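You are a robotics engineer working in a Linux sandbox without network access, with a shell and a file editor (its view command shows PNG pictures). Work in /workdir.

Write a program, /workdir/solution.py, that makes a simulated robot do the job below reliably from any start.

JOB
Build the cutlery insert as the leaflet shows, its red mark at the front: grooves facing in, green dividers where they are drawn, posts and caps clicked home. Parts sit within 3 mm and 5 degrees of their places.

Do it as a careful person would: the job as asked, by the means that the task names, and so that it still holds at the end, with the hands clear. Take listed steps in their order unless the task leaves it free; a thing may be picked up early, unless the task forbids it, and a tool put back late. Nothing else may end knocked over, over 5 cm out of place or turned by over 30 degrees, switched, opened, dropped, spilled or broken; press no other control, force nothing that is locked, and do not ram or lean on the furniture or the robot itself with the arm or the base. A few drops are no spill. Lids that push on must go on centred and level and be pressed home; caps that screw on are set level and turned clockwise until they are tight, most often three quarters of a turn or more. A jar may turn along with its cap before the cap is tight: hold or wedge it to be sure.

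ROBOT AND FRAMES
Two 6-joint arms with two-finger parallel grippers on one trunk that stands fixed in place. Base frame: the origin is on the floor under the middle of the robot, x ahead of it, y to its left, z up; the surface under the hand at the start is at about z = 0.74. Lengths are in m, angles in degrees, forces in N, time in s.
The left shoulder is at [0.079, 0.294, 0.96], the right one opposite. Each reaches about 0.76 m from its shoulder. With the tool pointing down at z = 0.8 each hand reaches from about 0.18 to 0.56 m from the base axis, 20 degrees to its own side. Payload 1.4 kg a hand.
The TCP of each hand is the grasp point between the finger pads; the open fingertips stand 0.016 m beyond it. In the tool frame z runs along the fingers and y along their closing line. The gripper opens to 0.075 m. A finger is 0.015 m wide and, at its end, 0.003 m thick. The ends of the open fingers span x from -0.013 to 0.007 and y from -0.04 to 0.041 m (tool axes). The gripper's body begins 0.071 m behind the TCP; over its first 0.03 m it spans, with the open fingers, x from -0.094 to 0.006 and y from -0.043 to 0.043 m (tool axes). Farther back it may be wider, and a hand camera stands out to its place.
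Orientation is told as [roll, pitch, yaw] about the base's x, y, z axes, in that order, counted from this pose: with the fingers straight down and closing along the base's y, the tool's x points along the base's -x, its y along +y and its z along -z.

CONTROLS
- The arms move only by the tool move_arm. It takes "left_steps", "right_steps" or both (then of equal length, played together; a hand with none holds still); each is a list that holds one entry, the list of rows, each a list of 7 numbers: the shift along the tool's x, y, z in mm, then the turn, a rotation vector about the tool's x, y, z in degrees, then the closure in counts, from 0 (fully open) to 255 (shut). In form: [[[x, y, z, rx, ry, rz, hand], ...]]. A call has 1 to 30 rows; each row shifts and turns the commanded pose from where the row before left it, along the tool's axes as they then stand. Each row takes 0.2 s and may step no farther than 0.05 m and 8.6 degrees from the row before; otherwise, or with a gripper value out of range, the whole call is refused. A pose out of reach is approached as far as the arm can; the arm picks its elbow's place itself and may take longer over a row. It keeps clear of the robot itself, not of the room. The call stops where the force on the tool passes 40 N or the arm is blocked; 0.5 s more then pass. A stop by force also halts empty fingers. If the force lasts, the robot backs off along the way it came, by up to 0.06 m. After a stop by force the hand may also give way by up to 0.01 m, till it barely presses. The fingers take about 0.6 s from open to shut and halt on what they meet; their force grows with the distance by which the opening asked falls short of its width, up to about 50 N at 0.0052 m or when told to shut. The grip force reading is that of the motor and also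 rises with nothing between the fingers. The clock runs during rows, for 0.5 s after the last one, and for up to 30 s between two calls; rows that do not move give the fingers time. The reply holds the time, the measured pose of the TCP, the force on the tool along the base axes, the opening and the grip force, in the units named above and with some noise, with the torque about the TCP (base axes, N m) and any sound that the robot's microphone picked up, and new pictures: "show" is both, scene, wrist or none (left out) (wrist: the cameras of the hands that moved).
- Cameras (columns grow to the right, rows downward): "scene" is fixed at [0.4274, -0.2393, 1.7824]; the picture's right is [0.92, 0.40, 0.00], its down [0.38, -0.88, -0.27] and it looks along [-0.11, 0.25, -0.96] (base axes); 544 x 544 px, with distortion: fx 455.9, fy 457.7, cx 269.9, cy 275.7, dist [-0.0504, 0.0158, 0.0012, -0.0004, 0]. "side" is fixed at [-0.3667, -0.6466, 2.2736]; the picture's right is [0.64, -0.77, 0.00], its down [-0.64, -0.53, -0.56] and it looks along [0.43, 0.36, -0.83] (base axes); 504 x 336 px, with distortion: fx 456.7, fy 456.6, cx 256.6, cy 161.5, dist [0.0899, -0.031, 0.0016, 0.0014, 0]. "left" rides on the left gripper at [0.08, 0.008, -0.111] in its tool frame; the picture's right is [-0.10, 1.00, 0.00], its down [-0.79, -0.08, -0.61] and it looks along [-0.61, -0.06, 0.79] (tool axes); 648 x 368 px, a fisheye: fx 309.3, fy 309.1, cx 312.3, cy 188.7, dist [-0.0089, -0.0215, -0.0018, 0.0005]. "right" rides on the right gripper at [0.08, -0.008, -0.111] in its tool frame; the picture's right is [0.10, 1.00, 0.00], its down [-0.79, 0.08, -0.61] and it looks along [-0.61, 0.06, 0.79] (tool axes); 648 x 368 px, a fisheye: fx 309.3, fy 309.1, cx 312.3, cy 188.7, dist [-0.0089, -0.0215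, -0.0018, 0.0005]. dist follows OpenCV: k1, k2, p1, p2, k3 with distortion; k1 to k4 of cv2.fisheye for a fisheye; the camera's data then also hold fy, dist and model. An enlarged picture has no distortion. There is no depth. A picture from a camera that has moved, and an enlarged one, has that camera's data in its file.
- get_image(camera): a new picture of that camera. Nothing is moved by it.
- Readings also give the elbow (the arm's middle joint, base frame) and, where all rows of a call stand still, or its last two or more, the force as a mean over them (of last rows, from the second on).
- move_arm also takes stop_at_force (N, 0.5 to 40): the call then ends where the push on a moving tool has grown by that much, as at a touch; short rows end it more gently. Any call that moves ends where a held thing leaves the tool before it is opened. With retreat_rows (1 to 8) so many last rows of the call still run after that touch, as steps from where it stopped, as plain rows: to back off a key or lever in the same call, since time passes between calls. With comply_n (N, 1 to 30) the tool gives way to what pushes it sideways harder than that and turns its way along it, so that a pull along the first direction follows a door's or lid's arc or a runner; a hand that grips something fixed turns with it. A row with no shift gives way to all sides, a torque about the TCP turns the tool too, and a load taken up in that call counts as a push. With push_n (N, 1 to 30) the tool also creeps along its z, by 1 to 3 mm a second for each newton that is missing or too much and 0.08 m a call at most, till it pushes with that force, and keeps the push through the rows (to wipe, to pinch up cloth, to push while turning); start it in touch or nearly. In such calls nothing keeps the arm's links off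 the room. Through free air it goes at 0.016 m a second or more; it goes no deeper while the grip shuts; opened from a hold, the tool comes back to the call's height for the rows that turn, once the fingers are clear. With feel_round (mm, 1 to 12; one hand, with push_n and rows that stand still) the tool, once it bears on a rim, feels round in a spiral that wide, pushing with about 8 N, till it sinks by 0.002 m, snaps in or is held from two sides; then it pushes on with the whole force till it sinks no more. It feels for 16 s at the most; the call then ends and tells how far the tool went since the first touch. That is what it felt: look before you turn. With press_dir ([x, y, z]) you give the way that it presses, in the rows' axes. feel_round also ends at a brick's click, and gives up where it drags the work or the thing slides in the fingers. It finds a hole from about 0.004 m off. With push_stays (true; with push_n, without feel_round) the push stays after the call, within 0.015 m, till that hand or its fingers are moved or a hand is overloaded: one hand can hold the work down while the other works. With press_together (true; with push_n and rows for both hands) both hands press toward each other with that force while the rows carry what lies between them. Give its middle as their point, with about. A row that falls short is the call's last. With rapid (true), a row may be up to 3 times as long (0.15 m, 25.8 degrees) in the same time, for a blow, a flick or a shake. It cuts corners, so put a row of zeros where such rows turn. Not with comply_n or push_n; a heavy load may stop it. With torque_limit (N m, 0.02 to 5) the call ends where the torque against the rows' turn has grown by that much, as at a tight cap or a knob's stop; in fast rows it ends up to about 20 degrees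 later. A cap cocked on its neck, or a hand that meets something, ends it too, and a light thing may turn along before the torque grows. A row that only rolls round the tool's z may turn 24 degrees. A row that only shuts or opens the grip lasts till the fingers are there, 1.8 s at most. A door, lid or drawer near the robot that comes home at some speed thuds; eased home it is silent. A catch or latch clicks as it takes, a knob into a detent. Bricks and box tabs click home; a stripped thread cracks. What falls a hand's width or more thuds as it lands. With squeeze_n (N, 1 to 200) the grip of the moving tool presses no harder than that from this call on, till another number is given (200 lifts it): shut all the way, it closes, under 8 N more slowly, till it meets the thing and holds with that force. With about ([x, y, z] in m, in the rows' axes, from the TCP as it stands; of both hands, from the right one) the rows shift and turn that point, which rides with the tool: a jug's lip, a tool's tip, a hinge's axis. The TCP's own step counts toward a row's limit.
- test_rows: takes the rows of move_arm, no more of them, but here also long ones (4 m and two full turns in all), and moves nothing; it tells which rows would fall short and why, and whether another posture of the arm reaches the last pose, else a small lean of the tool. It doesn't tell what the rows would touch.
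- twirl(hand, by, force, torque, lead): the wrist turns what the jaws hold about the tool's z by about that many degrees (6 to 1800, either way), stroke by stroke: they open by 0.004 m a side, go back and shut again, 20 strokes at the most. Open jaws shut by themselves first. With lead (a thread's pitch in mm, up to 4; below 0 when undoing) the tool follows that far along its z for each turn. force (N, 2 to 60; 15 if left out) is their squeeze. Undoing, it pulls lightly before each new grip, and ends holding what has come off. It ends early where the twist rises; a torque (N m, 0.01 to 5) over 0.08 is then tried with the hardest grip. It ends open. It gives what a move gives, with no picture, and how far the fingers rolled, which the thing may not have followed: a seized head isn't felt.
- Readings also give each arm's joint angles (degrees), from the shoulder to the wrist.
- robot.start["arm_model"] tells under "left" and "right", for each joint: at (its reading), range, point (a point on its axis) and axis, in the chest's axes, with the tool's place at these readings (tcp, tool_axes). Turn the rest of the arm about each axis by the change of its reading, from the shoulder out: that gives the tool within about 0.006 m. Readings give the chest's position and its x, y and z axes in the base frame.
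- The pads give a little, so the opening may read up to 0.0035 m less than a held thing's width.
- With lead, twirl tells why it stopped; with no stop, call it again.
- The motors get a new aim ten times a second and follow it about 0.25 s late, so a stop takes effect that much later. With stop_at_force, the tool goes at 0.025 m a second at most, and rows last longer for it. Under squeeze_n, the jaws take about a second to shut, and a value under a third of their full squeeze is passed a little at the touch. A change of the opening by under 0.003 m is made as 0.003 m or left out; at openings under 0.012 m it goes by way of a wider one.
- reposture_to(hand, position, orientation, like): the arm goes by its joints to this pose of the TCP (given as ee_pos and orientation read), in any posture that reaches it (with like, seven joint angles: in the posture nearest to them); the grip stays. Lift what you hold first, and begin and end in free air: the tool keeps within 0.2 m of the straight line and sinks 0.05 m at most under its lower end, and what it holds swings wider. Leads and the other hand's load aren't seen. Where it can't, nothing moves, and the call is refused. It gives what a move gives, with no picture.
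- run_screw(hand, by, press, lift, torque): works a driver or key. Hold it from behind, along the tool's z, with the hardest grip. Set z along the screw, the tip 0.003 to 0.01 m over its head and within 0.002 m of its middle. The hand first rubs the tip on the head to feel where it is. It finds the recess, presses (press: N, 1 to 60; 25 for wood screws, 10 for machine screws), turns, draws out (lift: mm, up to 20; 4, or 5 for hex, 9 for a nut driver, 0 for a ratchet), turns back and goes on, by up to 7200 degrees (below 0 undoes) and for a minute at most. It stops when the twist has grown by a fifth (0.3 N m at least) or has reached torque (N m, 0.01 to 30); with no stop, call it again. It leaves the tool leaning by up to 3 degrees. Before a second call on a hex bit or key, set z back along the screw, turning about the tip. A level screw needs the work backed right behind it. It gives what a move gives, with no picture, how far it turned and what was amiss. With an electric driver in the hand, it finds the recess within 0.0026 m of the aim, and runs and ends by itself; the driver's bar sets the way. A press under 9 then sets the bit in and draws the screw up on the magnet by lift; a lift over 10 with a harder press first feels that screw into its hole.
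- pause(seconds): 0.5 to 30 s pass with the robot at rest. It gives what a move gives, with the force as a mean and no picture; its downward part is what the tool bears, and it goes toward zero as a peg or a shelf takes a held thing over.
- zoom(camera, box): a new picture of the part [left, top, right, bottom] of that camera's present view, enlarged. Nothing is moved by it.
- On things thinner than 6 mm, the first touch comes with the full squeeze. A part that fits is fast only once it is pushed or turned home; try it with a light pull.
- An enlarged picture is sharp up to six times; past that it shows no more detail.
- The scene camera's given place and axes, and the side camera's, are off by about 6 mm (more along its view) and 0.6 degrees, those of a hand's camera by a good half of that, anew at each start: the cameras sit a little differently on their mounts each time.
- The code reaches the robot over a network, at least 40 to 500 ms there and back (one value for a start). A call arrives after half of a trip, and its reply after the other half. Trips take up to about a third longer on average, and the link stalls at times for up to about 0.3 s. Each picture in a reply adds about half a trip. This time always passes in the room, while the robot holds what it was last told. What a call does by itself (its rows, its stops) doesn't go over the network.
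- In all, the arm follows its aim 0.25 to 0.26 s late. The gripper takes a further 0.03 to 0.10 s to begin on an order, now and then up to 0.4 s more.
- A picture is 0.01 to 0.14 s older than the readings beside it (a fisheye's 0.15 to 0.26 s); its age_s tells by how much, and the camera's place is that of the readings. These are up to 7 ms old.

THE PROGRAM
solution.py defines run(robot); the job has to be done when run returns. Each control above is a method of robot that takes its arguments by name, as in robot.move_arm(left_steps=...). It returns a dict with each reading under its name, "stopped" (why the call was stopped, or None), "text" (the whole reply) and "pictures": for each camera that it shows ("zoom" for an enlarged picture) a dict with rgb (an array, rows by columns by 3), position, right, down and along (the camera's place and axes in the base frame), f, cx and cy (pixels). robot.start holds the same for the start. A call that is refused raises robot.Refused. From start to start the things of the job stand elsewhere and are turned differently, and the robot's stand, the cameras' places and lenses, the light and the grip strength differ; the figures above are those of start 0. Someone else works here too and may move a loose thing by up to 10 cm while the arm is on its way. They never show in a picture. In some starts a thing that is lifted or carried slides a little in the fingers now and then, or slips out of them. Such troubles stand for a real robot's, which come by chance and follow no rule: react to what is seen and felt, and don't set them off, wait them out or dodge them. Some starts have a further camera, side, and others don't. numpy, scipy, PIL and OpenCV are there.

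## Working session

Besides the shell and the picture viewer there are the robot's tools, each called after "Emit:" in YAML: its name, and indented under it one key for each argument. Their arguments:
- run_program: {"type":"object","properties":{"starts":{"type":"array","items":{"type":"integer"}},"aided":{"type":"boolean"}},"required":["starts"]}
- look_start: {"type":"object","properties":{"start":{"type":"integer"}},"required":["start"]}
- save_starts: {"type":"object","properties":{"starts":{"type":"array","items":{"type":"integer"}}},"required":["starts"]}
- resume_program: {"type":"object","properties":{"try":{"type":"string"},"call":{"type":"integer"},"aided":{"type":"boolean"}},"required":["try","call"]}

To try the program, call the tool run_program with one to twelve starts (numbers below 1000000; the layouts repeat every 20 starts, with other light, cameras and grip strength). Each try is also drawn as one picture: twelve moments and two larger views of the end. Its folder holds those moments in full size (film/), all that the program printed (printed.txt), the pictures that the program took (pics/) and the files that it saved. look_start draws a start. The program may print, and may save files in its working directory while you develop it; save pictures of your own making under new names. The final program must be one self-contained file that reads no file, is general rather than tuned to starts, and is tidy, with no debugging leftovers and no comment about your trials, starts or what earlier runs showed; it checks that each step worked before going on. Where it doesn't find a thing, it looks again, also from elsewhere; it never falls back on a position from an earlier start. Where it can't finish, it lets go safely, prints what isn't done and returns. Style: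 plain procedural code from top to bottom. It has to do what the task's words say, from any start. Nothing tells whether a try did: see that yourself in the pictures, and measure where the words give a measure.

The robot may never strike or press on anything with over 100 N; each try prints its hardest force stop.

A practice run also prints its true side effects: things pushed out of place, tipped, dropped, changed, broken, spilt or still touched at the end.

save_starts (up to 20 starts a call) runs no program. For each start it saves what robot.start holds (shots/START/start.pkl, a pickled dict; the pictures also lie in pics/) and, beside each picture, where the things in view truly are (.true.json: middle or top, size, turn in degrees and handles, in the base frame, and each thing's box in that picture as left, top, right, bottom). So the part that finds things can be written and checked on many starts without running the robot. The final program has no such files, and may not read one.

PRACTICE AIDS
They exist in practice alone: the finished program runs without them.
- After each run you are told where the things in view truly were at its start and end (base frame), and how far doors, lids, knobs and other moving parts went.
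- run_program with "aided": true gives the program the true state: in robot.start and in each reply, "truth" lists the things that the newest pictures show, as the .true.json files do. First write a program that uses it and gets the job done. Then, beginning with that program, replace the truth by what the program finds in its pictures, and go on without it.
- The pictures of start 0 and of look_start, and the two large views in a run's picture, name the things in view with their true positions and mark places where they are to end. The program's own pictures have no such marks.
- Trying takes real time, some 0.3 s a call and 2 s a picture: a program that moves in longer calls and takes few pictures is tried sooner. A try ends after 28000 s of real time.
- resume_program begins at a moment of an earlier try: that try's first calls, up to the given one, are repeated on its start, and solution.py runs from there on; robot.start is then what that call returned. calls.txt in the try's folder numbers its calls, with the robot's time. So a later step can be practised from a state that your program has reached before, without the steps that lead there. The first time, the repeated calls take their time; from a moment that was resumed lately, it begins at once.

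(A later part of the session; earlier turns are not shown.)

View /workdir/v/a.png

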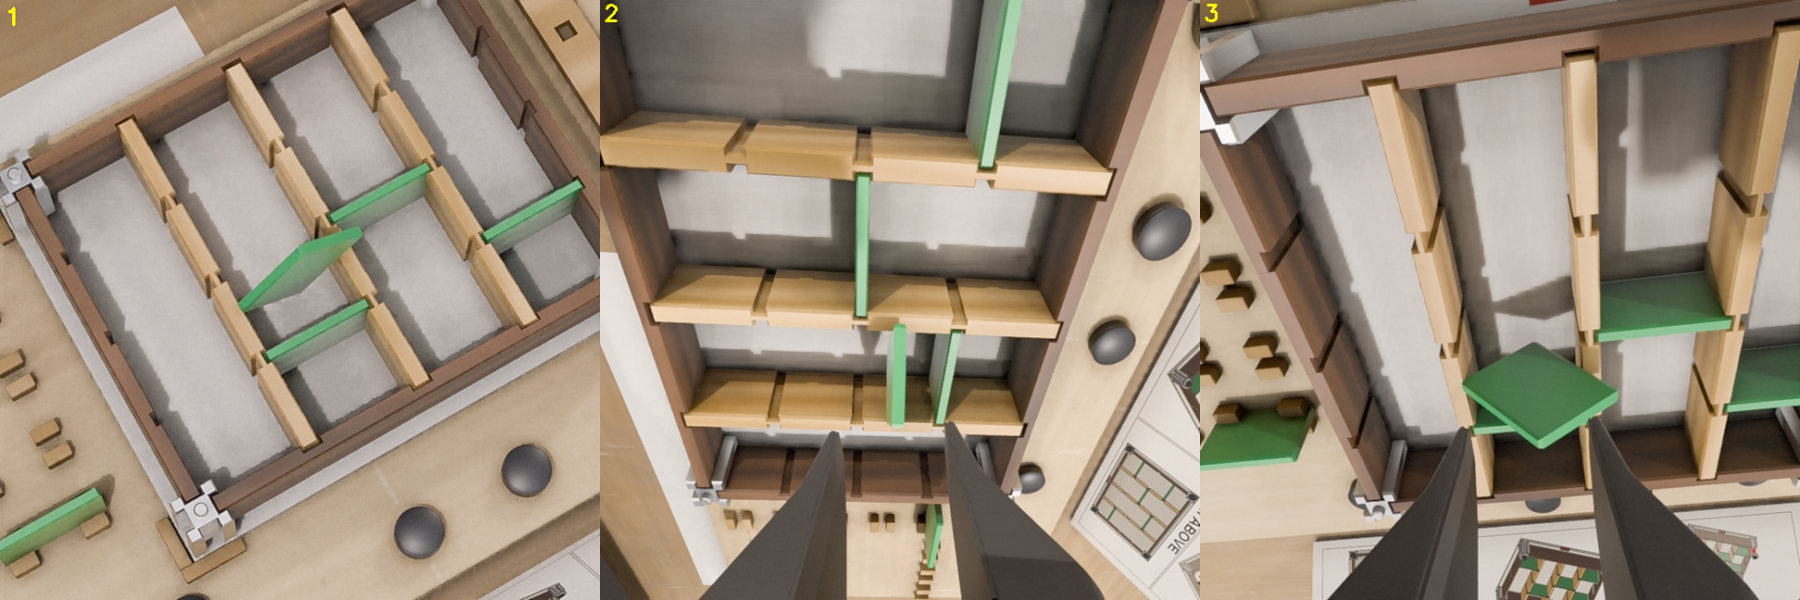

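```bash
cd /workdir && wc -l src/*.py && cat dev/build.sh && cat dev/x4.py && ls runs | tail -5
```

```text
   78 src/10_frames.py
  172 src/20_shapes.py
  166 src/30_arm.py
  189 src/40_vision.py
  166 src/50_motion.py
  115 src/60_look.py
  208 src/65_hunt.py
  200 src/70_plan.py
  328 src/80_handle.py
   87 src/85_caps.py
  151 src/90_run.py
 1860 total
#!/bin/bash
# build.sh EXPERIMENT [RUN_START CALL] : dev build, optionally with the world of a checkpoint
cd /workdir; cat src/*.py dev/debug.py dev/$1.py > solution.py
python3 - $2 $3 >> solution.py <<'P'
import sys,pickle,base64
if len(sys.argv)>1:
    r,s=sys.argv[1].split('_');print('BLOB =',repr(base64.b64encode(pickle.load(open('runs/%03d_start%s/check.pkl'%(int(r),s),'rb'))[int(sys.argv[2])]).decode()))
else: print('BLOB = None')
P
python3 -c "import solution" && echo built
_run = run
def run(robot):
    try:
        if BLOB:
            restore(robot, BLOB); persist(gather_caps); build(world.greens); let_go()
        else: _run(Spy(robot))
    except Trouble as t:
        note('TROUBLE', t); print(t)
    finally:
        dump()
_survey = survey
def survey():
    world.greens = _survey(); return world.greens
032_start74
032_start77
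033_start68
034_start71
035_start77
```

```bash
cd /workdir && cat src/10_frames.py src/20_shapes.py src/30_arm.py
```

```text
"""Builds the cutlery insert.

Everything is reckoned in the kit's frame: its origin lies under the middle of the base plate, on the
board, with x away from the red mark and z up. Lengths are in metres, joint angles in degrees.
"""
from contextlib import suppress
from functools import lru_cache
from itertools import islice, product
from operator import itemgetter
from random import Random
from types import SimpleNamespace

import cv2
import numpy as np
from numpy.linalg import inv, norm
from scipy.spatial.transform import Rotation

MM = 0.001
DEG = np.pi / 180
first = itemgetter(0)
world = SimpleNamespace(snaps=0, setbacks=0, busy=None)


class Trouble(Exception):
    """A step that could not be done."""


def amended(record, **changes):
    return SimpleNamespace(**dict(vars(record), **changes))


# ---------------------------------------------------------------- frames

def turn(axis, degrees):
    """Rotation matrices about the x, y or z axis."""
    return Rotation.from_rotvec(np.multiply.outer(degrees, np.eye(3)['xyz'.index(axis)]) * DEG).as_matrix()


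def pose(position=(0, 0, 0), rotation=np.eye(3)):
    position, rotation = np.asarray(position, float), np.asarray(rotation)
    frame = np.zeros(np.broadcast_shapes(position.shape[:-1], rotation.shape[:-2]) + (4, 4))
    frame[..., :3, :3], frame[..., :3, 3], frame[..., 3, 3] = rotation, position, 1
    return frame


def twist(six):
    return pose(six[..., :3], Rotation.from_rotvec(six[..., 3:]).as_matrix())


def untwist(frame):
    return np.r_[frame[:3, 3], Rotation.from_matrix(frame[:3, :3]).as_rotvec()]


def offset(goal, now):
    """Shift and turn from one frame to another, along the kit's axes."""
    return np.r_[goal[:3, 3] - now[:3, 3], Rotation.from_matrix(goal[:3, :3] @ now[:3, :3].T).as_rotvec()]


def apply(frame, points):
    return np.asarray(points) @ frame[:3, :3].T + frame[:3, 3]


def carried(doubt, frame):
    """The doubt of a twist about a frame, as that of a twist about the origin."""
    rotation = frame[:3, :3]
    adjoint = np.block([[rotation, np.cross(frame[:3, 3], rotation.T).T], [np.zeros((3, 3)), rotation]])
    return adjoint @ doubt @ adjoint.T


def raised(frame, height):
    return pose((0, 0, height)) @ frame


def spread(x, y, z, roll, pitch, yaw):
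    """Six sizes given in millimetres and degrees."""
    return np.array([x * MM, y * MM, z * MM, roll * DEG, pitch * DEG, yaw * DEG])


# ---------------------------------------------------------------- shapes (drawn in millimetres)

def rectangle(x0, x1, y0, y1):
    (x0, x1), (y0, y1) = sorted((x0, x1)), sorted((y0, y1))
    return np.array([[x0, y0], [x1, y0], [x1, y1], [x0, y1]], float)


def square(half):
    return rectangle(-half, half, -half, half)


def circle(radius):
    angles = np.arange(20) * np.pi / 10
    return radius * 1.008 * np.c_[np.cos(angles), np.sin(angles)]


def level(outline, z):
    return np.c_[outline, np.full(len(outline), z)] * MM


def rim(outline, z):
    """The edges round an outline at one height."""
    return np.stack([level(outline, z), np.roll(level(outline, z), -1, 0)], 1)


def uprights(outline, z0, z1):
    return np.stack([level(outline, z0), level(outline, z1)], 1)


def solid(outline, z0, z1, upper=None):
    """The six outward planes of a block between two rectangles."""
    low, high = level(outline, z0), level(outline if upper is None else upper, z1)
    sides = np.cross(np.roll(low, -1, 0) - low, high - low)
    normals = np.r_[sides / norm(sides, axis=1, keepdims=True), [[0, 0, -1], [0, 0, 1]]]
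    return np.c_[normals, -(normals * np.r_[low, low[:1], high[:1]]).sum(1)]


def dots(edges, spacing):
    """Points along edges."""
    return np.concatenate([np.linspace(a, b, int(norm(b - a) / spacing) + 2) for a, b in edges])


def shape(edges, solids, outline, z0, z1, marks=None):
    """What is seen of a part (edges), what it hides (solids), the room that it takes (hull, dots) and the
    edges that tell which way round it is (marks)."""
    frame = np.concatenate([rim(outline, z0), rim(outline, z1), uprights(outline, z0, z1)])
    return SimpleNamespace(edges=np.concatenate(edges), solids=np.array(solids), hull=solid(outline, z0, z1),
                           dots=dots(frame, 10 * MM), half=outline.max(0) * MM, top=z1 * MM, marks=marks,
                           middle=np.array((0, 0, (z0 + z1) / 2)) * MM)


def slab(length, thickness, bevel, grooves=(), groove_width=0, groove_depth=0, faces=()):
    """A wall or divider, 50 high, that runs along x; its origin is the middle of its lower edge."""
    def outline(inset):
        x, y, gap = length / 2 - inset, thickness / 2 - inset, groove_width / 2 + inset
        floor = thickness / 2 - groove_depth
        points = []
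        for s in (-1, 1):
            points.append([s * x, s * y])
            for at in sorted(grooves if s in faces else (), reverse=s > 0):
                points += [[at + s * gap, s * y], [at + s * gap, s * floor],
                           [at - s * gap, s * floor], [at - s * gap, s * y]]
            points.append([-s * x, s * y])
        return np.array(points)

    x, y = length / 2, thickness / 2
    cuts = [-x] + [at + s * groove_width / 2 for at in grooves for s in (-1, 1)] + [x]
    solids = [solid(rectangle(-x, x, -y + groove_depth * (-1 in faces), y - groove_depth * (1 in faces)), 2.2, 47.8)]
    for a, b in zip(cuts[::2], cuts[1::2]):
        solids += [solid(rectangle(a, b, -y, y), 2.2, 47.8),
                   solid(rectangle(a + bevel, b - bevel, bevel - y, y - bevel), 0, 50)]
    edges = [rim(outline(bevel), 50), rim(outline(0), 47.8), uprights(outline(0), 2.2, 47.8), rim(outline(bevel), 0)]
    marks = np.array([edge for edge in np.concatenate(edges) if abs(edge[:, 0]).max() < (x - 10) * MM and np.ptp(edge[:, 0]) < 0.015])
    return shape(edges, solids, rectangle(-x, x, -y, y), 0, 50, marks)


def post():
    """A corner post; its origin is the middle of the shoulder above its peg."""
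    edges = [rim(square(7.2), 50), rim(square(3.7), -9), uprights(square(5), -6.8, 0)]
    solids = [solid(square(7.2), 0, 50), solid(square(3.2), 50, 57), solid(square(5), -6.8, 0), solid(square(3.7), -9, 0)]
    for sx, sy in product((-1, 1), repeat=2):
        column = rectangle(5.3 * sx, 13 * sx, 5.3 * sy, 13 * sy)
        tip = rectangle(6.25 * sx, 12.05 * sx, 6.25 * sy, 12.05 * sy)
        edges += [rim(tip, 50), rim(column, 47.8), uprights(column, 0, 47.8), rim(column, 0)]
        solids += [solid(column, 0, 47.8), solid(tip, 0, 50)]
    return shape(edges, solids, square(13), -9, 57, np.concatenate(edges[1:3] + edges[3::4] + [rim(circle(3.5), 57)]))


def cap():
    solids = [solid(rectangle(-x, x, -y, y), 0, 10.4) for x, y in ((13.5, 3.6), (12.1, 7), (9.9, 9.9), (7, 12.1), (3.6, 13.5))]
    return shape([rim(circle(14), 0), rim(circle(14), 10.4)], solids, square(14), 0, 12, rim(circle(5.5)[::2], 0))


def plate():
    outline = rectangle(-122, 122, -152, 152)
    holes = [rim(square(5.3) + (108 * sx, 138 * sy), 10) for sx, sy in product((-1, 1), repeat=2)]
    return shape([rim(outline, 10)] + holes, [solid(outline, 0, 10)], outline, 0, 10)


def finger(side, opening):
    """Cross-sections of a finger in the tool's frame, from its root to its tip."""
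    inner = side * opening / 2
    return [(rectangle(x, 7, inner, inner + side * thickness), z)
            for x, thickness, z in ((-98, 32, -70), (-98, 30, -56), (-57, 24, -42), (-29, 10, -10), (-9, 3, 16))]


def hand_blocks(opening):
    """The fingers, the gripper's body, the wrist and the camera, each as two cross-sections."""
    blocks = [pair for side in (-1, 1) for pair in zip(finger(side, opening), finger(side, opening)[1:])]
    for outline, z0, z1 in ((rectangle(-96, 8, -44, 44), -101, -70), (rectangle(-80, -8, -36, 36), -200, -101),
                            (rectangle(-10, 80, -14, 14), -132, -116), (rectangle(72, 104, -24, 24), -138, -106)):
        blocks.append(((outline, z0), (outline, z1)))
    return blocks


def hand_solids(opening):
    return [solid(low, z0, z1, high) for (low, z0), (high, z1) in hand_blocks(opening)]


SHAPES = {
    'plate': plate(),
    'post': post(),
    'cap': cap(),
    'long wall': slab(261, 10, 0.95, (-69, 0, 69), 10.6, 4, (1,)),
    'short wall': slab(201, 10, 0.95, (-52, 0, 52), 6.6, 3, (1,)),
    'pale divider': slab(213, 10, 0.95, (-52, 0, 52), 6.6, 3, (-1, 1)),
    'green divider': slab(64, 6, 0.6),
}
COUNTS = {'post': 4, 'long wall': 2, 'short wall': 2, 'pale divider': 3, 'green divider': 5, 'cap': 4}
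CLICKING = ('post', 'cap')
LINK_SOLIDS = {1: solid(rectangle(-45, 45, -55, 55), -45, 310), 2: solid(rectangle(-45, 290, -50, 50), -45, 105),
               3: solid(rectangle(-50, 50, -50, 50), -110, 45)}


def spot(x, y, z=0, yaw=0):
    return pose(np.array([x, y, z]) * MM, turn('z', yaw))


RACKS = {
    'post': [spot(-105 + 62 * i, 192, 10) for i in range(4)],
    'long wall': [spot(30, 321), spot(30, 362)],
    'short wall': [spot(0, 239), spot(0, 280)],
    'pale divider': [spot(0, y) for y in (-280, -321, -362)],
    'green divider': [spot(-110 + 45 * i, -212, 0, 90) for i in range(5)],
}


LEAFLET = pose((0.222, 0, 0), turn('y', -60))
FURNITURE = [solid(rectangle(-900, 900, -900, 900), -200, -12),  # table
             solid(rectangle(-140, 193, -386, 386), -40, 0),  # board
             solid(rectangle(-121, 97, 178, 206), -40, 10),  # the posts' rack
             solid(rectangle(-20, 300, -260, 260), -200, 0) @ inv(LEAFLET)]
PEG_ROWS = [solid(rectangle(*row), 0, 14) for row in (
    (-86, -62, 226, 375), (68, 84, 226, 293), (122, 138, 308, 375), (-121, 81, -198, -182), (-121, 81, -242, -226),
    (-86, -70, -375, -266), (70, 86, -375, -266))]
BUILT_INSERT = solid(rectangle(-126, 126, -156, 156), 0, 75)
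ROBOT_STAND = solid(rectangle(-300, 194, -470, 470), 0, 860)


def place_for(frame, entry=0, turns=(0,), final=False, leans=(0,)):
    """Where a part can go: it meets its slot or hole this much higher, and may be turned by any of the turns."""
    return SimpleNamespace(frame=frame, entry=entry * MM, turns=turns, final=final, leans=leans)


def new_part(kind, frame, entry=0):
    """A part with its pose, the slack of that pose, and its home: the place where it last stood."""
    slack = {'plate': np.zeros(6), 'post': spread(0.8, 0.8, 0.4, 0.7, 0.7, 1),
             'cap': spread(2, 2, 0.4, 0.3, 0.3, 0.3)}.get(kind, spread(0.8, 0.8, 0.4, 0.7, 0.2, 0.3))
    return SimpleNamespace(kind=kind, shape=SHAPES[kind], pose=frame, slack=slack, home=place_for(frame, entry),
                           fallen=False, clicked=False, done=False)


# ---------------------------------------------------------------- the arms' geometry

SIDE = {'left': 1, 'right': -1}
DOWN = np.diag([-1., 1, -1])
UPPER_ARM, FOREARM, WRIST, TOOL = 0.264, (0.245, 0.06), 0.074, (0.044, 0, 0.1663)
LIMITS = np.array([[-148, -88, 2, -88, 2, -118], [173, 118, 175, 88, 178, 118]])
STIFFNESS = np.array([80, 80, 80, 10, 10, 10]) * DEG
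FRICTION = np.array([0.25, 0.95, 0.6, 0.55, 0.55, 0.5])
SCATTER = spread(0.5, 0.5, 0.5, 0.12, 0.12, 0.12)


def links(hand, q):
    """The frames of the six links and of the tool, in the robot's frame."""
    s = SIDE[hand]
    frame, frames = np.eye(4), []
    for shift, axis, angle in (((0.06, 0.3 * s, 0.96), 'z', -s * q[0]), ((0.02, 0, 0), 'y', q[1]),
                               ((0, 0, UPPER_ARM), 'y', q[2] - 90), ((FOREARM[0], 0, FOREARM[1]), 'y', q[3] - 90),
                               ((0, 0, -WRIST), 'x', s * (q[4] - 90)), ((0, 0, 0), 'z', s * q[5])):
        frame = frame @ pose(shift, turn(axis, angle))
        frames.append(frame)
    return np.array(frames + [frame @ pose(DOWN @ TOOL, DOWN)])


def jacobian(hand, frames, point):
    """Shift and turn of a point of the tool for a degree of each joint."""
    s = SIDE[hand]
    axes = frames[range(6), :3, [2, 1, 1, 1, 0, 2]] * np.array([-s, 1, 1, 1, s, s])[:, None]
    return np.c_[np.cross(axes, point - frames[:6, :3, 3]), axes].T * DEG


def solve_joints(hand, tools):
    """Joint angles for tool frames in the robot's frame; the elbow is straight where they are out of reach."""
    s = SIDE[hand]
    x, y, z = np.moveaxis(tools[..., :3, :3], -1, 0)
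    wrist = tools[..., :3, 3] - tools[..., :3, :3] @ TOOL - (0.06, 0.3 * s, 0.96)
    heading = np.arctan2(wrist[..., 1], wrist[..., 0])
    ahead = np.stack([np.cos(heading), np.sin(heading), 0 * heading], -1)
    lean = np.arctan2((z * ahead).sum(-1), -z[..., 2])
    q5 = 90 + s * np.arcsin(np.clip(np.cross(ahead, z)[..., 2], -1, 1)) / DEG
    axis5 = ahead * np.cos(lean)[..., None] + np.multiply.outer(np.sin(lean), (0, 0, 1))
    q6 = s * np.arctan2(-(y * axis5).sum(-1), -(x * axis5).sum(-1)) / DEG
    out = (wrist * ahead).sum(-1) - 0.02 - WRIST * np.sin(lean)
    up = wrist[..., 2] + WRIST * np.cos(lean)
    a, b = UPPER_ARM, norm(FOREARM)
    bend = np.arccos(np.clip((out ** 2 + up ** 2 - a * a - b * b) / (2 * a * b), -1, 1))
    q2 = (np.arctan2(out, up) - np.arctan2(b * np.sin(bend), a + b * np.cos(bend))) / DEG
    q3 = (bend + np.arctan2(FOREARM[1], FOREARM[0])) / DEG
    return np.stack([-s * heading / DEG, q2, q3, 180 - lean / DEG - q2 - q3, q5, q6], -1)


def joint_room(q):
    """Degrees left to the nearest joint limit or to a nearly straight elbow."""
    return np.minimum(np.minimum(q - LIMITS[0], LIMITS[1] - q).min(-1), q[..., 2] - 28)


def read_tool(reply, hand):
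    rotation = Rotation.from_euler('xyz', reply[hand + '_orientation'], degrees=True).as_matrix()
    return pose(reply[hand + '_ee_pos'], rotation @ DOWN)


def read_joints(reply, hand):
    """The rounded joint readings, made finer with those of the tool and the elbow."""
    q = np.delete(reply[hand + '_joint angles'], 2).astype(float)
    frames = links(hand, q)
    weight = 1 / spread(0.1, 0.1, 0.1, 0.045, 0.045, 0.045)
    slopes = np.r_[jacobian(hand, frames, frames[6, :3, 3]) * weight[:, None],
                   jacobian(hand, frames, frames[2, :3, 3])[:3] * [1, 1, 0, 0, 0, 0] / (0.2 * MM), np.eye(6) / 0.035]
    misses = np.r_[offset(read_tool(reply, hand), frames[6]) * weight,
                   (reply[hand + '_elbow'] - frames[2, :3, 3]) / (0.2 * MM), np.zeros(6)]
    return q + np.linalg.lstsq(slopes, misses, rcond=None)[0]


# ---------------------------------------------------------------- where a hand truly is
# A Kalman filter learns each arm's errors from its camera's views of the kit.

BASE, ZEROS, SAG, PLAY, MOUNT, LOCAL = slice(0, 6), slice(6, 12), slice(12, 18), slice(18, 24), slice(24, 30), slice(30, 36)
LOCAL_SPREAD = spread(0.7, 0.7, 0.7, 0.15, 0.15, 0.15)
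ERROR_SPREAD = np.r_[spread(12, 12, 8, 0.4, 0.4, 1), [1.5, 1.5, 1.5, 2, 2, 2], [0, 0.15, 0.15, 0.7, 1.5, 0],
                     [0.06, 0, 0, 0.15, 0.15, 0.15], spread(0.7, 0.7, 0.7, 0.4, 0.4, 0.4), LOCAL_SPREAD]
FIRST_PLAY = 0.12


def new_arm(hand, start):
    tool = read_tool(start, hand)
    errors = np.zeros(36)
    errors[PLAY][0] = FIRST_PLAY
    return SimpleNamespace(hand=hand, q=read_joints(start, hand), aim=tool, slack=np.zeros(6),
                           lead=np.array([-FRICTION, FRICTION]), closure=0, opening=start[hand + '_grip_width'],
                           mount=inv(tool) @ camera_frame(start['pictures'][hand]), errors=errors,
                           doubt=np.diag(ERROR_SPREAD ** 2), part=None, held=None, width=0)


def weight_torques(hand, q):
    """Rough torques of the arm's own weight on its joints."""
    frames = links(hand, q)
    at = frames[:, :3, 3]
    masses = ((1.2, 2, (at[1] + at[2]) / 2), (1.0, 3, (at[2] + at[3]) / 2), (0.45, 4, at[4]),
              (0.9, 6, apply(frames[6], (-0.044, 0, -0.11))))
    return sum(-9.81 * mass * jacobian(hand, frames, point)[2] / DEG * (np.arange(6) < joints)
               for mass, joints, point in masses)


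def joint_errors(arm, q, errors, torques):
    resting = np.where(abs(torques) > 0.1, np.sign(torques), arm.slack)
    return errors[ZEROS] + errors[SAG] * torques + errors[PLAY] * resting


def true_tool(arm, q=None, errors=None, torques=None):
    """The tool's frame in the kit's frame."""
    q = arm.q if q is None else q
    errors = arm.errors if errors is None else errors
    torques = weight_torques(arm.hand, q) if torques is None else torques
    tool = links(arm.hand, q + joint_errors(arm, q, errors, torques))[6]
    return twist(errors[BASE]) @ world.base @ tool @ twist(errors[LOCAL])


def true_camera(arm, errors=None, torques=None):
    errors = arm.errors if errors is None else errors
    return true_tool(arm, None, errors, torques) @ twist(errors[MOUNT]) @ arm.mount


def camera_slopes(arm):
    """How the camera's frame depends on each error."""
    torques = weight_torques(arm.hand, arm.q)
    back = inv(true_camera(arm, None, torques))
    return np.array([untwist(back @ true_camera(arm, arm.errors + step, torques)) for step in np.eye(36) * 1e-5]).T / 1e-5


def learn_camera(arm, seen, doubt):
    """Takes in where the camera was seen to be."""
    before = arm.errors
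    for _ in range(2):
        slopes = camera_slopes(arm)
        gain = arm.doubt @ slopes.T @ inv(slopes @ arm.doubt @ slopes.T + doubt)
        arm.errors = before + gain @ (untwist(inv(true_camera(arm)) @ seen) + slopes @ (arm.errors - before))
    arm.doubt = arm.doubt - gain @ slopes @ arm.doubt
    arm.doubt = (arm.doubt + arm.doubt.T) / 2


def joints_for(arm, tools):
    """The joint readings at which the tool is truly at these frames."""
    tools = inv(twist(arm.errors[BASE]) @ world.base) @ tools @ inv(twist(arm.errors[LOCAL]))
    q = solve_joints(arm.hand, tools)
    near = q if q.ndim == 1 else arm.q
    return q - joint_errors(arm, near, arm.errors, weight_torques(arm.hand, near - arm.errors[ZEROS]))


def shoulder(arm):
    return apply(twist(arm.errors[BASE]) @ world.base, (0.06, 0.3 * SIDE[arm.hand], 0.96))


def take_readings(reply):
    world.reply = reply
    world.snaps += any(sound in reply['text'] for sound in ('snap', 'click'))
    for arm in world.arms.values():
        q = read_joints(reply, arm.hand)
        arm.slack = np.clip(arm.slack - (q - arm.q) / FIRST_PLAY * (abs(q - arm.q) > 0.03), -1, 1)
        kept = np.ones(36)
        kept[LOCAL] = np.exp(-norm(q - arm.q) / 25)
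        arm.errors = arm.errors * kept
        arm.doubt = arm.doubt * np.outer(kept, kept) + np.diag((1 - kept ** 2) * ERROR_SPREAD ** 2)
        arm.q, arm.opening = q, reply[arm.hand + '_grip_width']
        if arm.part:
            arm.part.pose = true_tool(arm) @ arm.held
```

```bash
cd /workdir && cat src/40_vision.py src/50_motion.py
```

```text
# ---------------------------------------------------------------- fitting the parts' edges to pictures

def camera_frame(picture):
    return pose(picture['position'], np.c_[picture['right'], picture['down'], picture['along']])


def to_pixels(picture, points):
    """Where points of the camera's frame appear."""
    flat = points[..., :2] / np.maximum(points[..., 2:], 0.01)
    if picture.get('model') == 'fisheye':
        size = norm(flat, axis=-1, keepdims=True) + 1e-9
        flat = flat * np.arctan(size) / size
    return flat * picture['f'] + (picture['cx'], picture['cy'])


def enlarge(camera, frame, points):
    """A new, enlarged picture of the part of a camera's view that holds these points."""
    whole = world.cameras[camera]
    size = np.array(whole['rgb'].shape[1::-1])
    pixels = np.clip(to_pixels(whole, apply(inv(frame), points)), 0, size)
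    half = np.maximum(np.ptp(pixels, axis=0) / 2 + 4, size[0] / 12)
    middle = np.clip((pixels.min(0) + pixels.max(0)) / 2, np.minimum(half, size / 2), np.maximum(size - half, size / 2))
    box = np.r_[np.maximum(middle - half, 0), np.minimum(middle + half, size)]
    picture = world.robot.zoom(camera=camera, box=[int(v) for v in box])['pictures']['zoom']
    light = np.log(picture['rgb'].astype(np.float32) + 14)
    red, green, blue = np.moveaxis(light, 2, 0)
    tone = np.dstack([light.mean(2), 1.2 * (red - blue), 1.5 * (green - (red + blue) / 2)])
    return SimpleNamespace(picture=picture, frame=frame, tone=cv2.GaussianBlur(tone, (0, 0), 0.7), maps={}, known=False,
                           size=np.array(tone.shape[1::-1]), robot=robot_solids())


def robot_solids():
    solids = []
    for arm in world.arms.values():
        tool = true_tool(arm)
        frames = tool @ inv(links(arm.hand, arm.q)[6]) @ links(arm.hand, arm.q)
        solids += [planes @ inv(frames[link]) for link, planes in LINK_SOLIDS.items()]
        solids += [(planes - (0, 0, 0, 1.4 * MM)) @ inv(tool) for planes in hand_solids(arm.opening / MM + 2)]
    return np.array(solids)


def hidden(eye, points, solids):
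    """Which points a solid hides from the eye."""
    result = np.zeros(len(points), bool)
    for planes in solids:
        start = planes[:, :3] @ eye + planes[:, 3] + 0.4 * MM
        if start.max() < 8 * MM:
            continue  # the camera's own housing
        end = planes[:, :3] @ points.T + planes[:, 3:] + 0.4 * MM
        some = np.flatnonzero((end[start > 0] < 0).all(0) & ~result)
        start, end = start[:, None], end[:, some]
        crossing = start / np.where(start == end, 1e-9, start - end)
        result[some] = np.where(start > 0, crossing, 0).max(0) < np.where(end > 0, crossing, 1).min(0)
    return result


def visible_edges(view, parts, shift):
    """Short pieces of the parts' edges that the view should show once they are shifted, and whose they are."""
    to_camera = inv(view.frame) @ shift
    edges = np.concatenate([apply(part.pose, part.shape.edges) for part in parts])
    depth = np.maximum(apply(to_camera, edges)[..., 2].mean(1), 0.06)
    counts = np.clip(np.round(norm(edges[:, 1] - edges[:, 0], axis=1) * view.picture['f'] / depth / 14), 1, 60).astype(int)
    edge = np.repeat(np.arange(len(edges)), counts)
    rank = np.arange(len(edge)) - np.repeat(np.cumsum(counts) - counts, counts)
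    share = np.c_[rank + 0.1, rank + 0.9] / counts[edge, None]
    pieces = edges[edge, :1] + share[..., None] * (edges[edge, 1:] - edges[edge, :1])
    seen = apply(to_camera, pieces)
    pixels = to_pixels(view.picture, seen)
    shown = ((seen[..., 2] > 0.03).all(1) & ((pixels > 4) & (pixels < view.size - 5)).all((1, 2))
             & (norm(pixels[:, 1] - pixels[:, 0], axis=1) > 2.5))
    others = [part for part in world.parts if all(part is not one for one in parts)]
    solids = np.concatenate([part.shape.solids @ inv(part.pose) for part in parts]
                            + [part.shape.solids @ inv(part.pose) @ shift for part in others] + [view.robot @ shift])
    shown[shown] = ~hidden(inv(to_camera)[:3, 3], pieces[shown].reshape(-1, 3), solids).reshape(-1, 2).any(1)
    return pieces[shown], np.repeat(np.arange(len(parts)), [len(part.shape.edges) for part in parts])[edge[shown]]


def edge_geometry(view, pieces, pivot):
    """The pieces' ends and normals in the picture, and how a twist about the pivot moves them across."""
    seen = apply(inv(view.frame), pieces)
    ends = to_pixels(view.picture, seen)
    along = ends[:, 1] - ends[:, 0]
    normals = along[:, ::-1] * (1, -1) / norm(along, axis=1, keepdims=True)
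    middle, pivot = seen.mean(1), inv(view.frame) @ pivot
    slope = np.c_[normals, -(normals * middle[:, :2]).sum(1) / middle[:, 2]] * view.picture['f'] / middle[:, 2:]
    return ends, normals, np.c_[slope @ pivot[:3, :3], np.cross(middle - pivot[:3, 3], slope) @ pivot[:3, :3]]


def edge_nearness(view, blur):
    """For twelve directions, how near each pixel is to an edge of that direction."""
    if not view.maps:
        tone = cv2.GaussianBlur(view.tone, (0, 0), 0.8)
        gx, gy = cv2.Sobel(tone, cv2.CV_32F, 1, 0) / 4, cv2.Sobel(tone, cv2.CV_32F, 0, 1) / 4
        xx, yy, xy = (gx * gx).sum(2), (gy * gy).sum(2), (gx * gy).sum(2)
        angle, size = np.arctan2(2 * xy, xx - yy) / 2, np.sqrt(xx + yy) * 1000
        found = cv2.Canny((size * np.cos(angle)).astype(np.int16), (size * np.sin(angle)).astype(np.int16),
                          35, 70, L2gradient=True) > 255 * view.known
        view.maps[0] = np.array([cv2.distanceTransform(
            (~found | (abs(np.sin(angle - way * np.pi / 12)) > 0.27)).astype(np.uint8), cv2.DIST_L2, 3) for way in range(12)])
    if blur not in view.maps:
        near = np.array([m - 0.7 * cv2.blur(m, (61, 61)) for m in np.exp(-0.5 * (view.maps[0] / blur) ** 2)])
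        near[:, [0, -1]] = near[:, :, [0, -1]] = 0
        view.maps[blur] = near
    return view.maps[blur]


def search(views, parts, pivot, doubt, count=2000):
    """Coarse-to-fine search for the twist about the pivot that puts the parts on the views' edges."""
    random = np.random.default_rng(0)
    samples, slopes = [], []
    for view in views:
        pieces = random.permutation(visible_edges(view, parts, np.eye(4))[0])[:300 // len(views)]
        _, normals, slope = edge_geometry(view, pieces, pivot)
        ways = np.round(np.arctan2(normals[:, 1], normals[:, 0]) / np.pi * 12).astype(np.int32) % 12
        samples.append((view, apply(inv(pivot), pieces.mean(1)).T.astype(np.float32), ways))
        slopes.append(slope)
    slopes = np.concatenate(slopes)
    if len(slopes) < 12:
        return np.zeros(6), 0
    stiffness, prior = slopes.T @ slopes / len(slopes), inv(doubt)

    def score(twists, blur):
        total = 0
        for view, points, ways in samples:
            frames = (inv(view.frame) @ pivot @ twist(twists)).astype(np.float32)
            seen = frames[:, :3, :3] @ points + frames[:, :3, 3:]
            scale = view.picture['f'] / np.maximum(seen[:, 2], 0.01)
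            columns = np.clip(seen[:, 0] * scale + (view.picture['cx'] + 0.5), 0, view.size[0] - 1).astype(np.int32)
            rows = np.clip(seen[:, 1] * scale + (view.picture['cy'] + 0.5), 0, view.size[1] - 1).astype(np.int32)
            total = total + edge_nearness(view, blur)[ways, rows, columns].sum(1)
        return total / len(slopes) - 0.002 * (twists @ prior * twists).sum(1)

    twists = random.multivariate_normal(np.zeros(6), doubt * 1.5, count * 3)
    twists[0] = 0
    reach = np.sqrt(np.trace(stiffness @ doubt))
    for blur in [b for b in (20, 12, 8, 8, 5, 5, 3, 3, 2, 2) if b <= max(reach / 1.5, 3)]:
        twists = twists[np.argsort(-score(twists, blur))[:600]]
        best = []
        while len(twists) and len(best) < 20:
            best.append(twists[0])
            apart = twists - twists[0]
            twists = twists[(apart @ stiffness * apart).sum(1) > (blur / 2) ** 2]
        steps = random.multivariate_normal(np.zeros(6), inv(stiffness * 7.4 / blur ** 2 + prior * 3), (count // len(best), len(best)))
        twists = np.r_[best, (steps + best).reshape(-1, 6)]
    scores = score(twists, 2)
    return twists[scores.argmax()], scores.max()


def edge_peaks(view, ends, normals):
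    """Offsets and strengths of the edges that the picture shows across each piece."""
    steps = np.arange(-9, 9.01, 0.5)
    grid = (ends[:, None, :1] + np.linspace(0, 1, 7)[:, None, None] * (ends[:, None, 1:] - ends[:, None, :1])
            + steps[:, None] * normals[:, None, None]).reshape(len(ends), -1, 2).astype(np.float32)
    tones = cv2.remap(view.tone, grid[..., 0], grid[..., 1], cv2.INTER_LINEAR, borderMode=cv2.BORDER_REPLICATE)
    tones = tones.reshape(len(ends), 7, -1, 3).mean(1)
    change = norm(tones[:, 4:] - tones[:, :-4], axis=2)
    a, b, c = change[:, :-2], change[:, 1:-1], change[:, 2:]
    peak = (b > a) & (b >= c) & (b > 0.025)
    return peak * (steps[3:-3] + 0.25 * (a - c) / np.minimum(a - 2 * b + c, -1e-9)), peak * b / (b + 0.08)


def align(views, parts, pivot, doubt):
    """Fits the parts to the views as one body in which each has its slack. Gives their shift, its doubt and a score."""
    six, score = search(views, parts, pivot, doubt)
    shift, found = pivot @ twist(six) @ inv(pivot), []
    for view in views:
        pieces, owners = visible_edges(view, parts, shift)
        if len(pieces):
            ends, normals, slopes = edge_geometry(view, apply(shift, pieces), pivot)
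            found.append((owners, slopes, *edge_peaks(view, ends, normals)))
    if not score or not found:
        return np.eye(4), doubt, 0
    owners, slopes, offsets, strengths = (np.concatenate(column) for column in zip(*found))
    belongs = owners == np.arange(len(parts))[:, None]
    slack = np.array([carried(np.diag(part.slack ** 2), inv(pivot) @ part.pose) for part in parts]) * (len(parts) > 1)
    prior, step, own = inv(doubt), np.zeros(6), np.zeros((len(parts), 6))
    for width in np.repeat((2.5, 1.5, 1.0, 0.7), 6):
        expected = (slopes * (step + own)[owners]).sum(1, keepdims=True)
        weights = strengths * np.exp(-0.5 * ((offsets - expected) / width) ** 2)
        weights /= weights.sum(1, keepdims=True) + 0.15
        hold = (belongs * weights.sum(1))[:, None] * slopes.T @ slopes
        pull = ((belongs * (weights * offsets).sum(1)) @ slopes)[..., None]
        soft = inv(np.eye(6) + hold @ slack)
        stiffness = (soft @ hold).sum(0) + prior
        step = np.linalg.solve(stiffness, (soft @ pull).sum(0)[:, 0] - prior @ six)
        own = (slack @ soft @ (pull - hold @ step[:, None]))[..., 0]
    return pivot @ twist(step) @ twist(six) @ inv(pivot), inv(stiffness), score


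# ---------------------------------------------------------------- moving

def other(arm):
    return world.arms['left' if arm.hand == 'right' else 'right']


def holder():
    """The arm that holds a part, or None."""
    return next((arm for arm in world.arms.values() if arm.part), None)


def rows_needed(step):
    return int(max(norm(step[:3]) / 0.048, norm(step[3:]) / (8.3 * DEG))) + 1


def send(arm, aims, rest=0):
    """Commands the arm through these joint angles, then lets it rest for some rows."""
    rows = []
    for q in aims:
        goal = links(arm.hand, np.clip(q, LIMITS[0] + (1, 1, 19, 1, 1, 1), LIMITS[1] - 1))[6]
        for left in range(rows_needed(untwist(inv(arm.aim) @ goal)), 0, -1):
            step = untwist(inv(arm.aim) @ goal) / left
            if norm(step[:3]) < 0.2 * MM:
                step[2] -= 0.4 * MM  # the robot leaves out rows that hardly move
            arm.aim = arm.aim @ twist(step)
            rows.append([*(step[:3] / MM).tolist(), *(step[3:] / DEG).tolist(), arm.closure])
    rows += [[0, 0, 0, 0, 0, 0, arm.closure]] * rest
    for start in range(0, len(rows), 30):
        reply = world.robot.move_arm(**{arm.hand + '_steps': [rows[start:start + 30]]})
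        take_readings(reply)
        if reply['stopped'] or 'out of reach' in reply['text']:
            rest_here(arm)
            raise Trouble(f"the {arm.hand} arm was stopped: {reply['stopped'] or 'out of reach'}")


def rest_here(arm):
    """Makes the pose that the arm has got to its command."""
    reply, hand = world.reply, arm.hand
    arm.aim = read_tool(reply, hand)
    with suppress(world.robot.Refused):
        take_readings(world.robot.reposture_to(hand=hand, position=list(reply[hand + '_ee_pos']), like=list(
            reply[hand + '_joint angles']), orientation=list(reply[hand + '_orientation'])))


def follow(arm, path, free=True):
    """Moves through these joint readings, leading each joint by as much as its friction holds it back."""
    ways, aims, last = np.zeros(6), [], arm.q
    for q in path:
        ways = np.where(abs(q - last) > 0.01, np.sign(q - last), ways)
        aims.append(q + arm.lead.mean(0) + ways * (arm.lead[1] - arm.lead[0]) / 2)
        last = q
    send(arm, aims, rest=1)
    if free:
        arm.lead += 0.35 * (last - arm.q) * np.array([ways < 0, ways > 0])
        usual = np.array([-FRICTION, FRICTION])
        arm.lead = np.clip(arm.lead, usual - 1.3 * FRICTION, usual + 1.3 * FRICTION)


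def glide(arm, goal, stride=0.012, free=True):
    """Moves the tool along a straight line."""
    now = true_tool(arm)
    step = untwist(inv(now) @ goal)
    count = int(max(norm(step[:3]) / stride, norm(step[3:]) / (4 * DEG))) + 1
    follow(arm, [joints_for(arm, now @ twist(step * (i + 1) / count)) for i in range(count)], free)


def point_slopes(arm, point):
    """Shift and turn of a point of the tool along the kit's axes, for a degree of each joint."""
    frames = links(arm.hand, arm.q)
    into_kit = true_tool(arm)[:3, :3] @ frames[6, :3, :3].T
    return np.kron(np.eye(2), into_kit) @ jacobian(arm.hand, frames, apply(frames[6], point))


def nudge(arm, point, error, weights):
    """One small correction, made with those joints that promise the least scatter."""
    slopes, error = weights @ point_slopes(arm, point), weights @ error
    noise = np.c_[inv(point_slopes(arm, np.zeros(3))) * SCATTER, np.diag([0.15, 0.1, 0.1, 0.1, 0.06, 0.06])]
    options = []
    for used in list(product((0, 1), repeat=6))[1:]:
        some = slopes * used
        change = np.linalg.solve(some.T @ some + 0.5 * np.eye(6), some.T @ error)
        options.append((((some @ change - error) ** 4).sum() + 0.25 * norm(some @ noise) ** 2, change))
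    follow(arm, [arm.q + min(options, key=first)[1]])


def steer(arm, goal, held, weights, tries=12):
    """Brings a frame that rides on the tool to its goal, until no weighted error is over one or something is in
    the way. Tells whether it was there already."""
    worst = []
    for attempt in range(tries):
        error = offset(goal, true_tool(arm) @ held)
        keep('steer', e=weights @ error, lead=arm.lead[1] - arm.lead[0])
        worst.append(abs(weights @ error).max())
        if worst[-1] < 1 + 0.05 * attempt or attempt > 1 and min(worst[-3:]) > max(4, 0.9 * max(worst[-3:])):
            break
        nudge(arm, held[:3, 3], error, weights)
    return attempt == 0


def set_fingers(arm, opening):
    """Opens the fingers to so many millimetres, or shuts them with 0."""
    arm.closure = int(np.clip(round(255 * (1 - opening / 75)), 0, 255))
    send(arm, [], rest=3)


@lru_cache
def hand_dots(opening):
    """Points along the edges of a hand whose fingers are so many millimetres apart."""
    edges = [edge for (low, z0), (high, z1) in hand_blocks(opening)
             for edge in (*rim(low, z0), *rim(high, z1), *np.stack([level(low, z0), level(high, z1)], 1))]
    return np.unique(dots(edges, 12 * MM).round(4), axis=0)


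def gaps(frames, points, hulls):
    """For each frame, the least distance from points that ride on it to the hulls."""
    points = frames[:, :3, :3] @ points.T + frames[:, :3, 3:]
    return np.min([(planes[:, :3] @ points + planes[:, 3:]).max(1).min(1) for planes in hulls], axis=0)


def clearance(tools, points, leave_out, hulls=()):
    """For each tool frame, the least distance from points of the tool to anything else."""
    parts = [part.shape.hull @ inv(part.pose) for part in world.parts if part is not leave_out]
    return gaps(tools, points, [*hulls, *parts, *FURNITURE, *PEG_ROWS, ROBOT_STAND @ inv(world.base)])


def drawn_in(arm, q, height):
    """Joint readings with the tool this much higher, and nearer to the shoulder if the reach needs it."""
    tool = true_tool(arm, q)
    inward = shoulder(arm) - tool[:3, 3]
    inward = inward * (1, 1, 0) / norm(inward[:2])
    options = joints_for(arm, pose(np.outer(np.r_[0:0.1:0.01, 0:-0.12:-0.01], inward)) @ raised(tool, height))
    return options[np.argmax(joint_room(options) > 2)] if height else q


def joint_path(arm, corners):
    """Rows from corner to corner in joint space, easing in and out."""
    path = []
    for a, b in zip(corners, corners[1:]):
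        length = norm(links(arm.hand, a)[6, :3, 3] - links(arm.hand, b)[6, :3, 3])
        count = int(max(length / 0.025, abs(b - a).max() / 4.5) + 1.9)
        path += [a + (b - a) * (1 - np.cos(np.pi * (i + 1) / count)) / 2 for i in range(count) if abs(b - a).max() > 0]
    return path


def travel(arm, goal):
    """Moves through free air to these joint readings, going higher where something is in the way."""
    points = hand_dots(round(arm.opening / MM))
    if arm.part:
        points = np.r_[points, apply(arm.held, arm.part.shape.dots)]
    other_hand = solid(rectangle(-100, 105, -70, 70), -200, 16) @ inv(true_tool(other(arm)))
    options = []
    for rise, fall in sorted(product((0, 0.03, 0.06, 0.1), repeat=2), key=sum):
        path = joint_path(arm, [arm.q, drawn_in(arm, arm.q, rise), drawn_in(arm, goal, fall), goal])
        tools = np.array([true_tool(arm, q) for q in [arm.q] + path])
        room = clearance(tools, points, arm.part, [other_hand])
        wanted = [room[end] - 0.002 + 0.15 * norm(tools[:, :3, 3] - tools[end, :3, 3], axis=1) for end in (0, -1)]
        options.append(((np.minimum(np.minimum(*wanted), 0.02) - room).max(), path))
        if options[-1][0] <= 0:
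            break
    lacking, path = min(options, key=first)
    if lacking > 0: note('travel', arm.hand, 'lacking', round(lacking / MM))
    if lacking > 0.012:
        raise Trouble(f'the {arm.hand} arm finds no free way')
    follow(arm, path)
```

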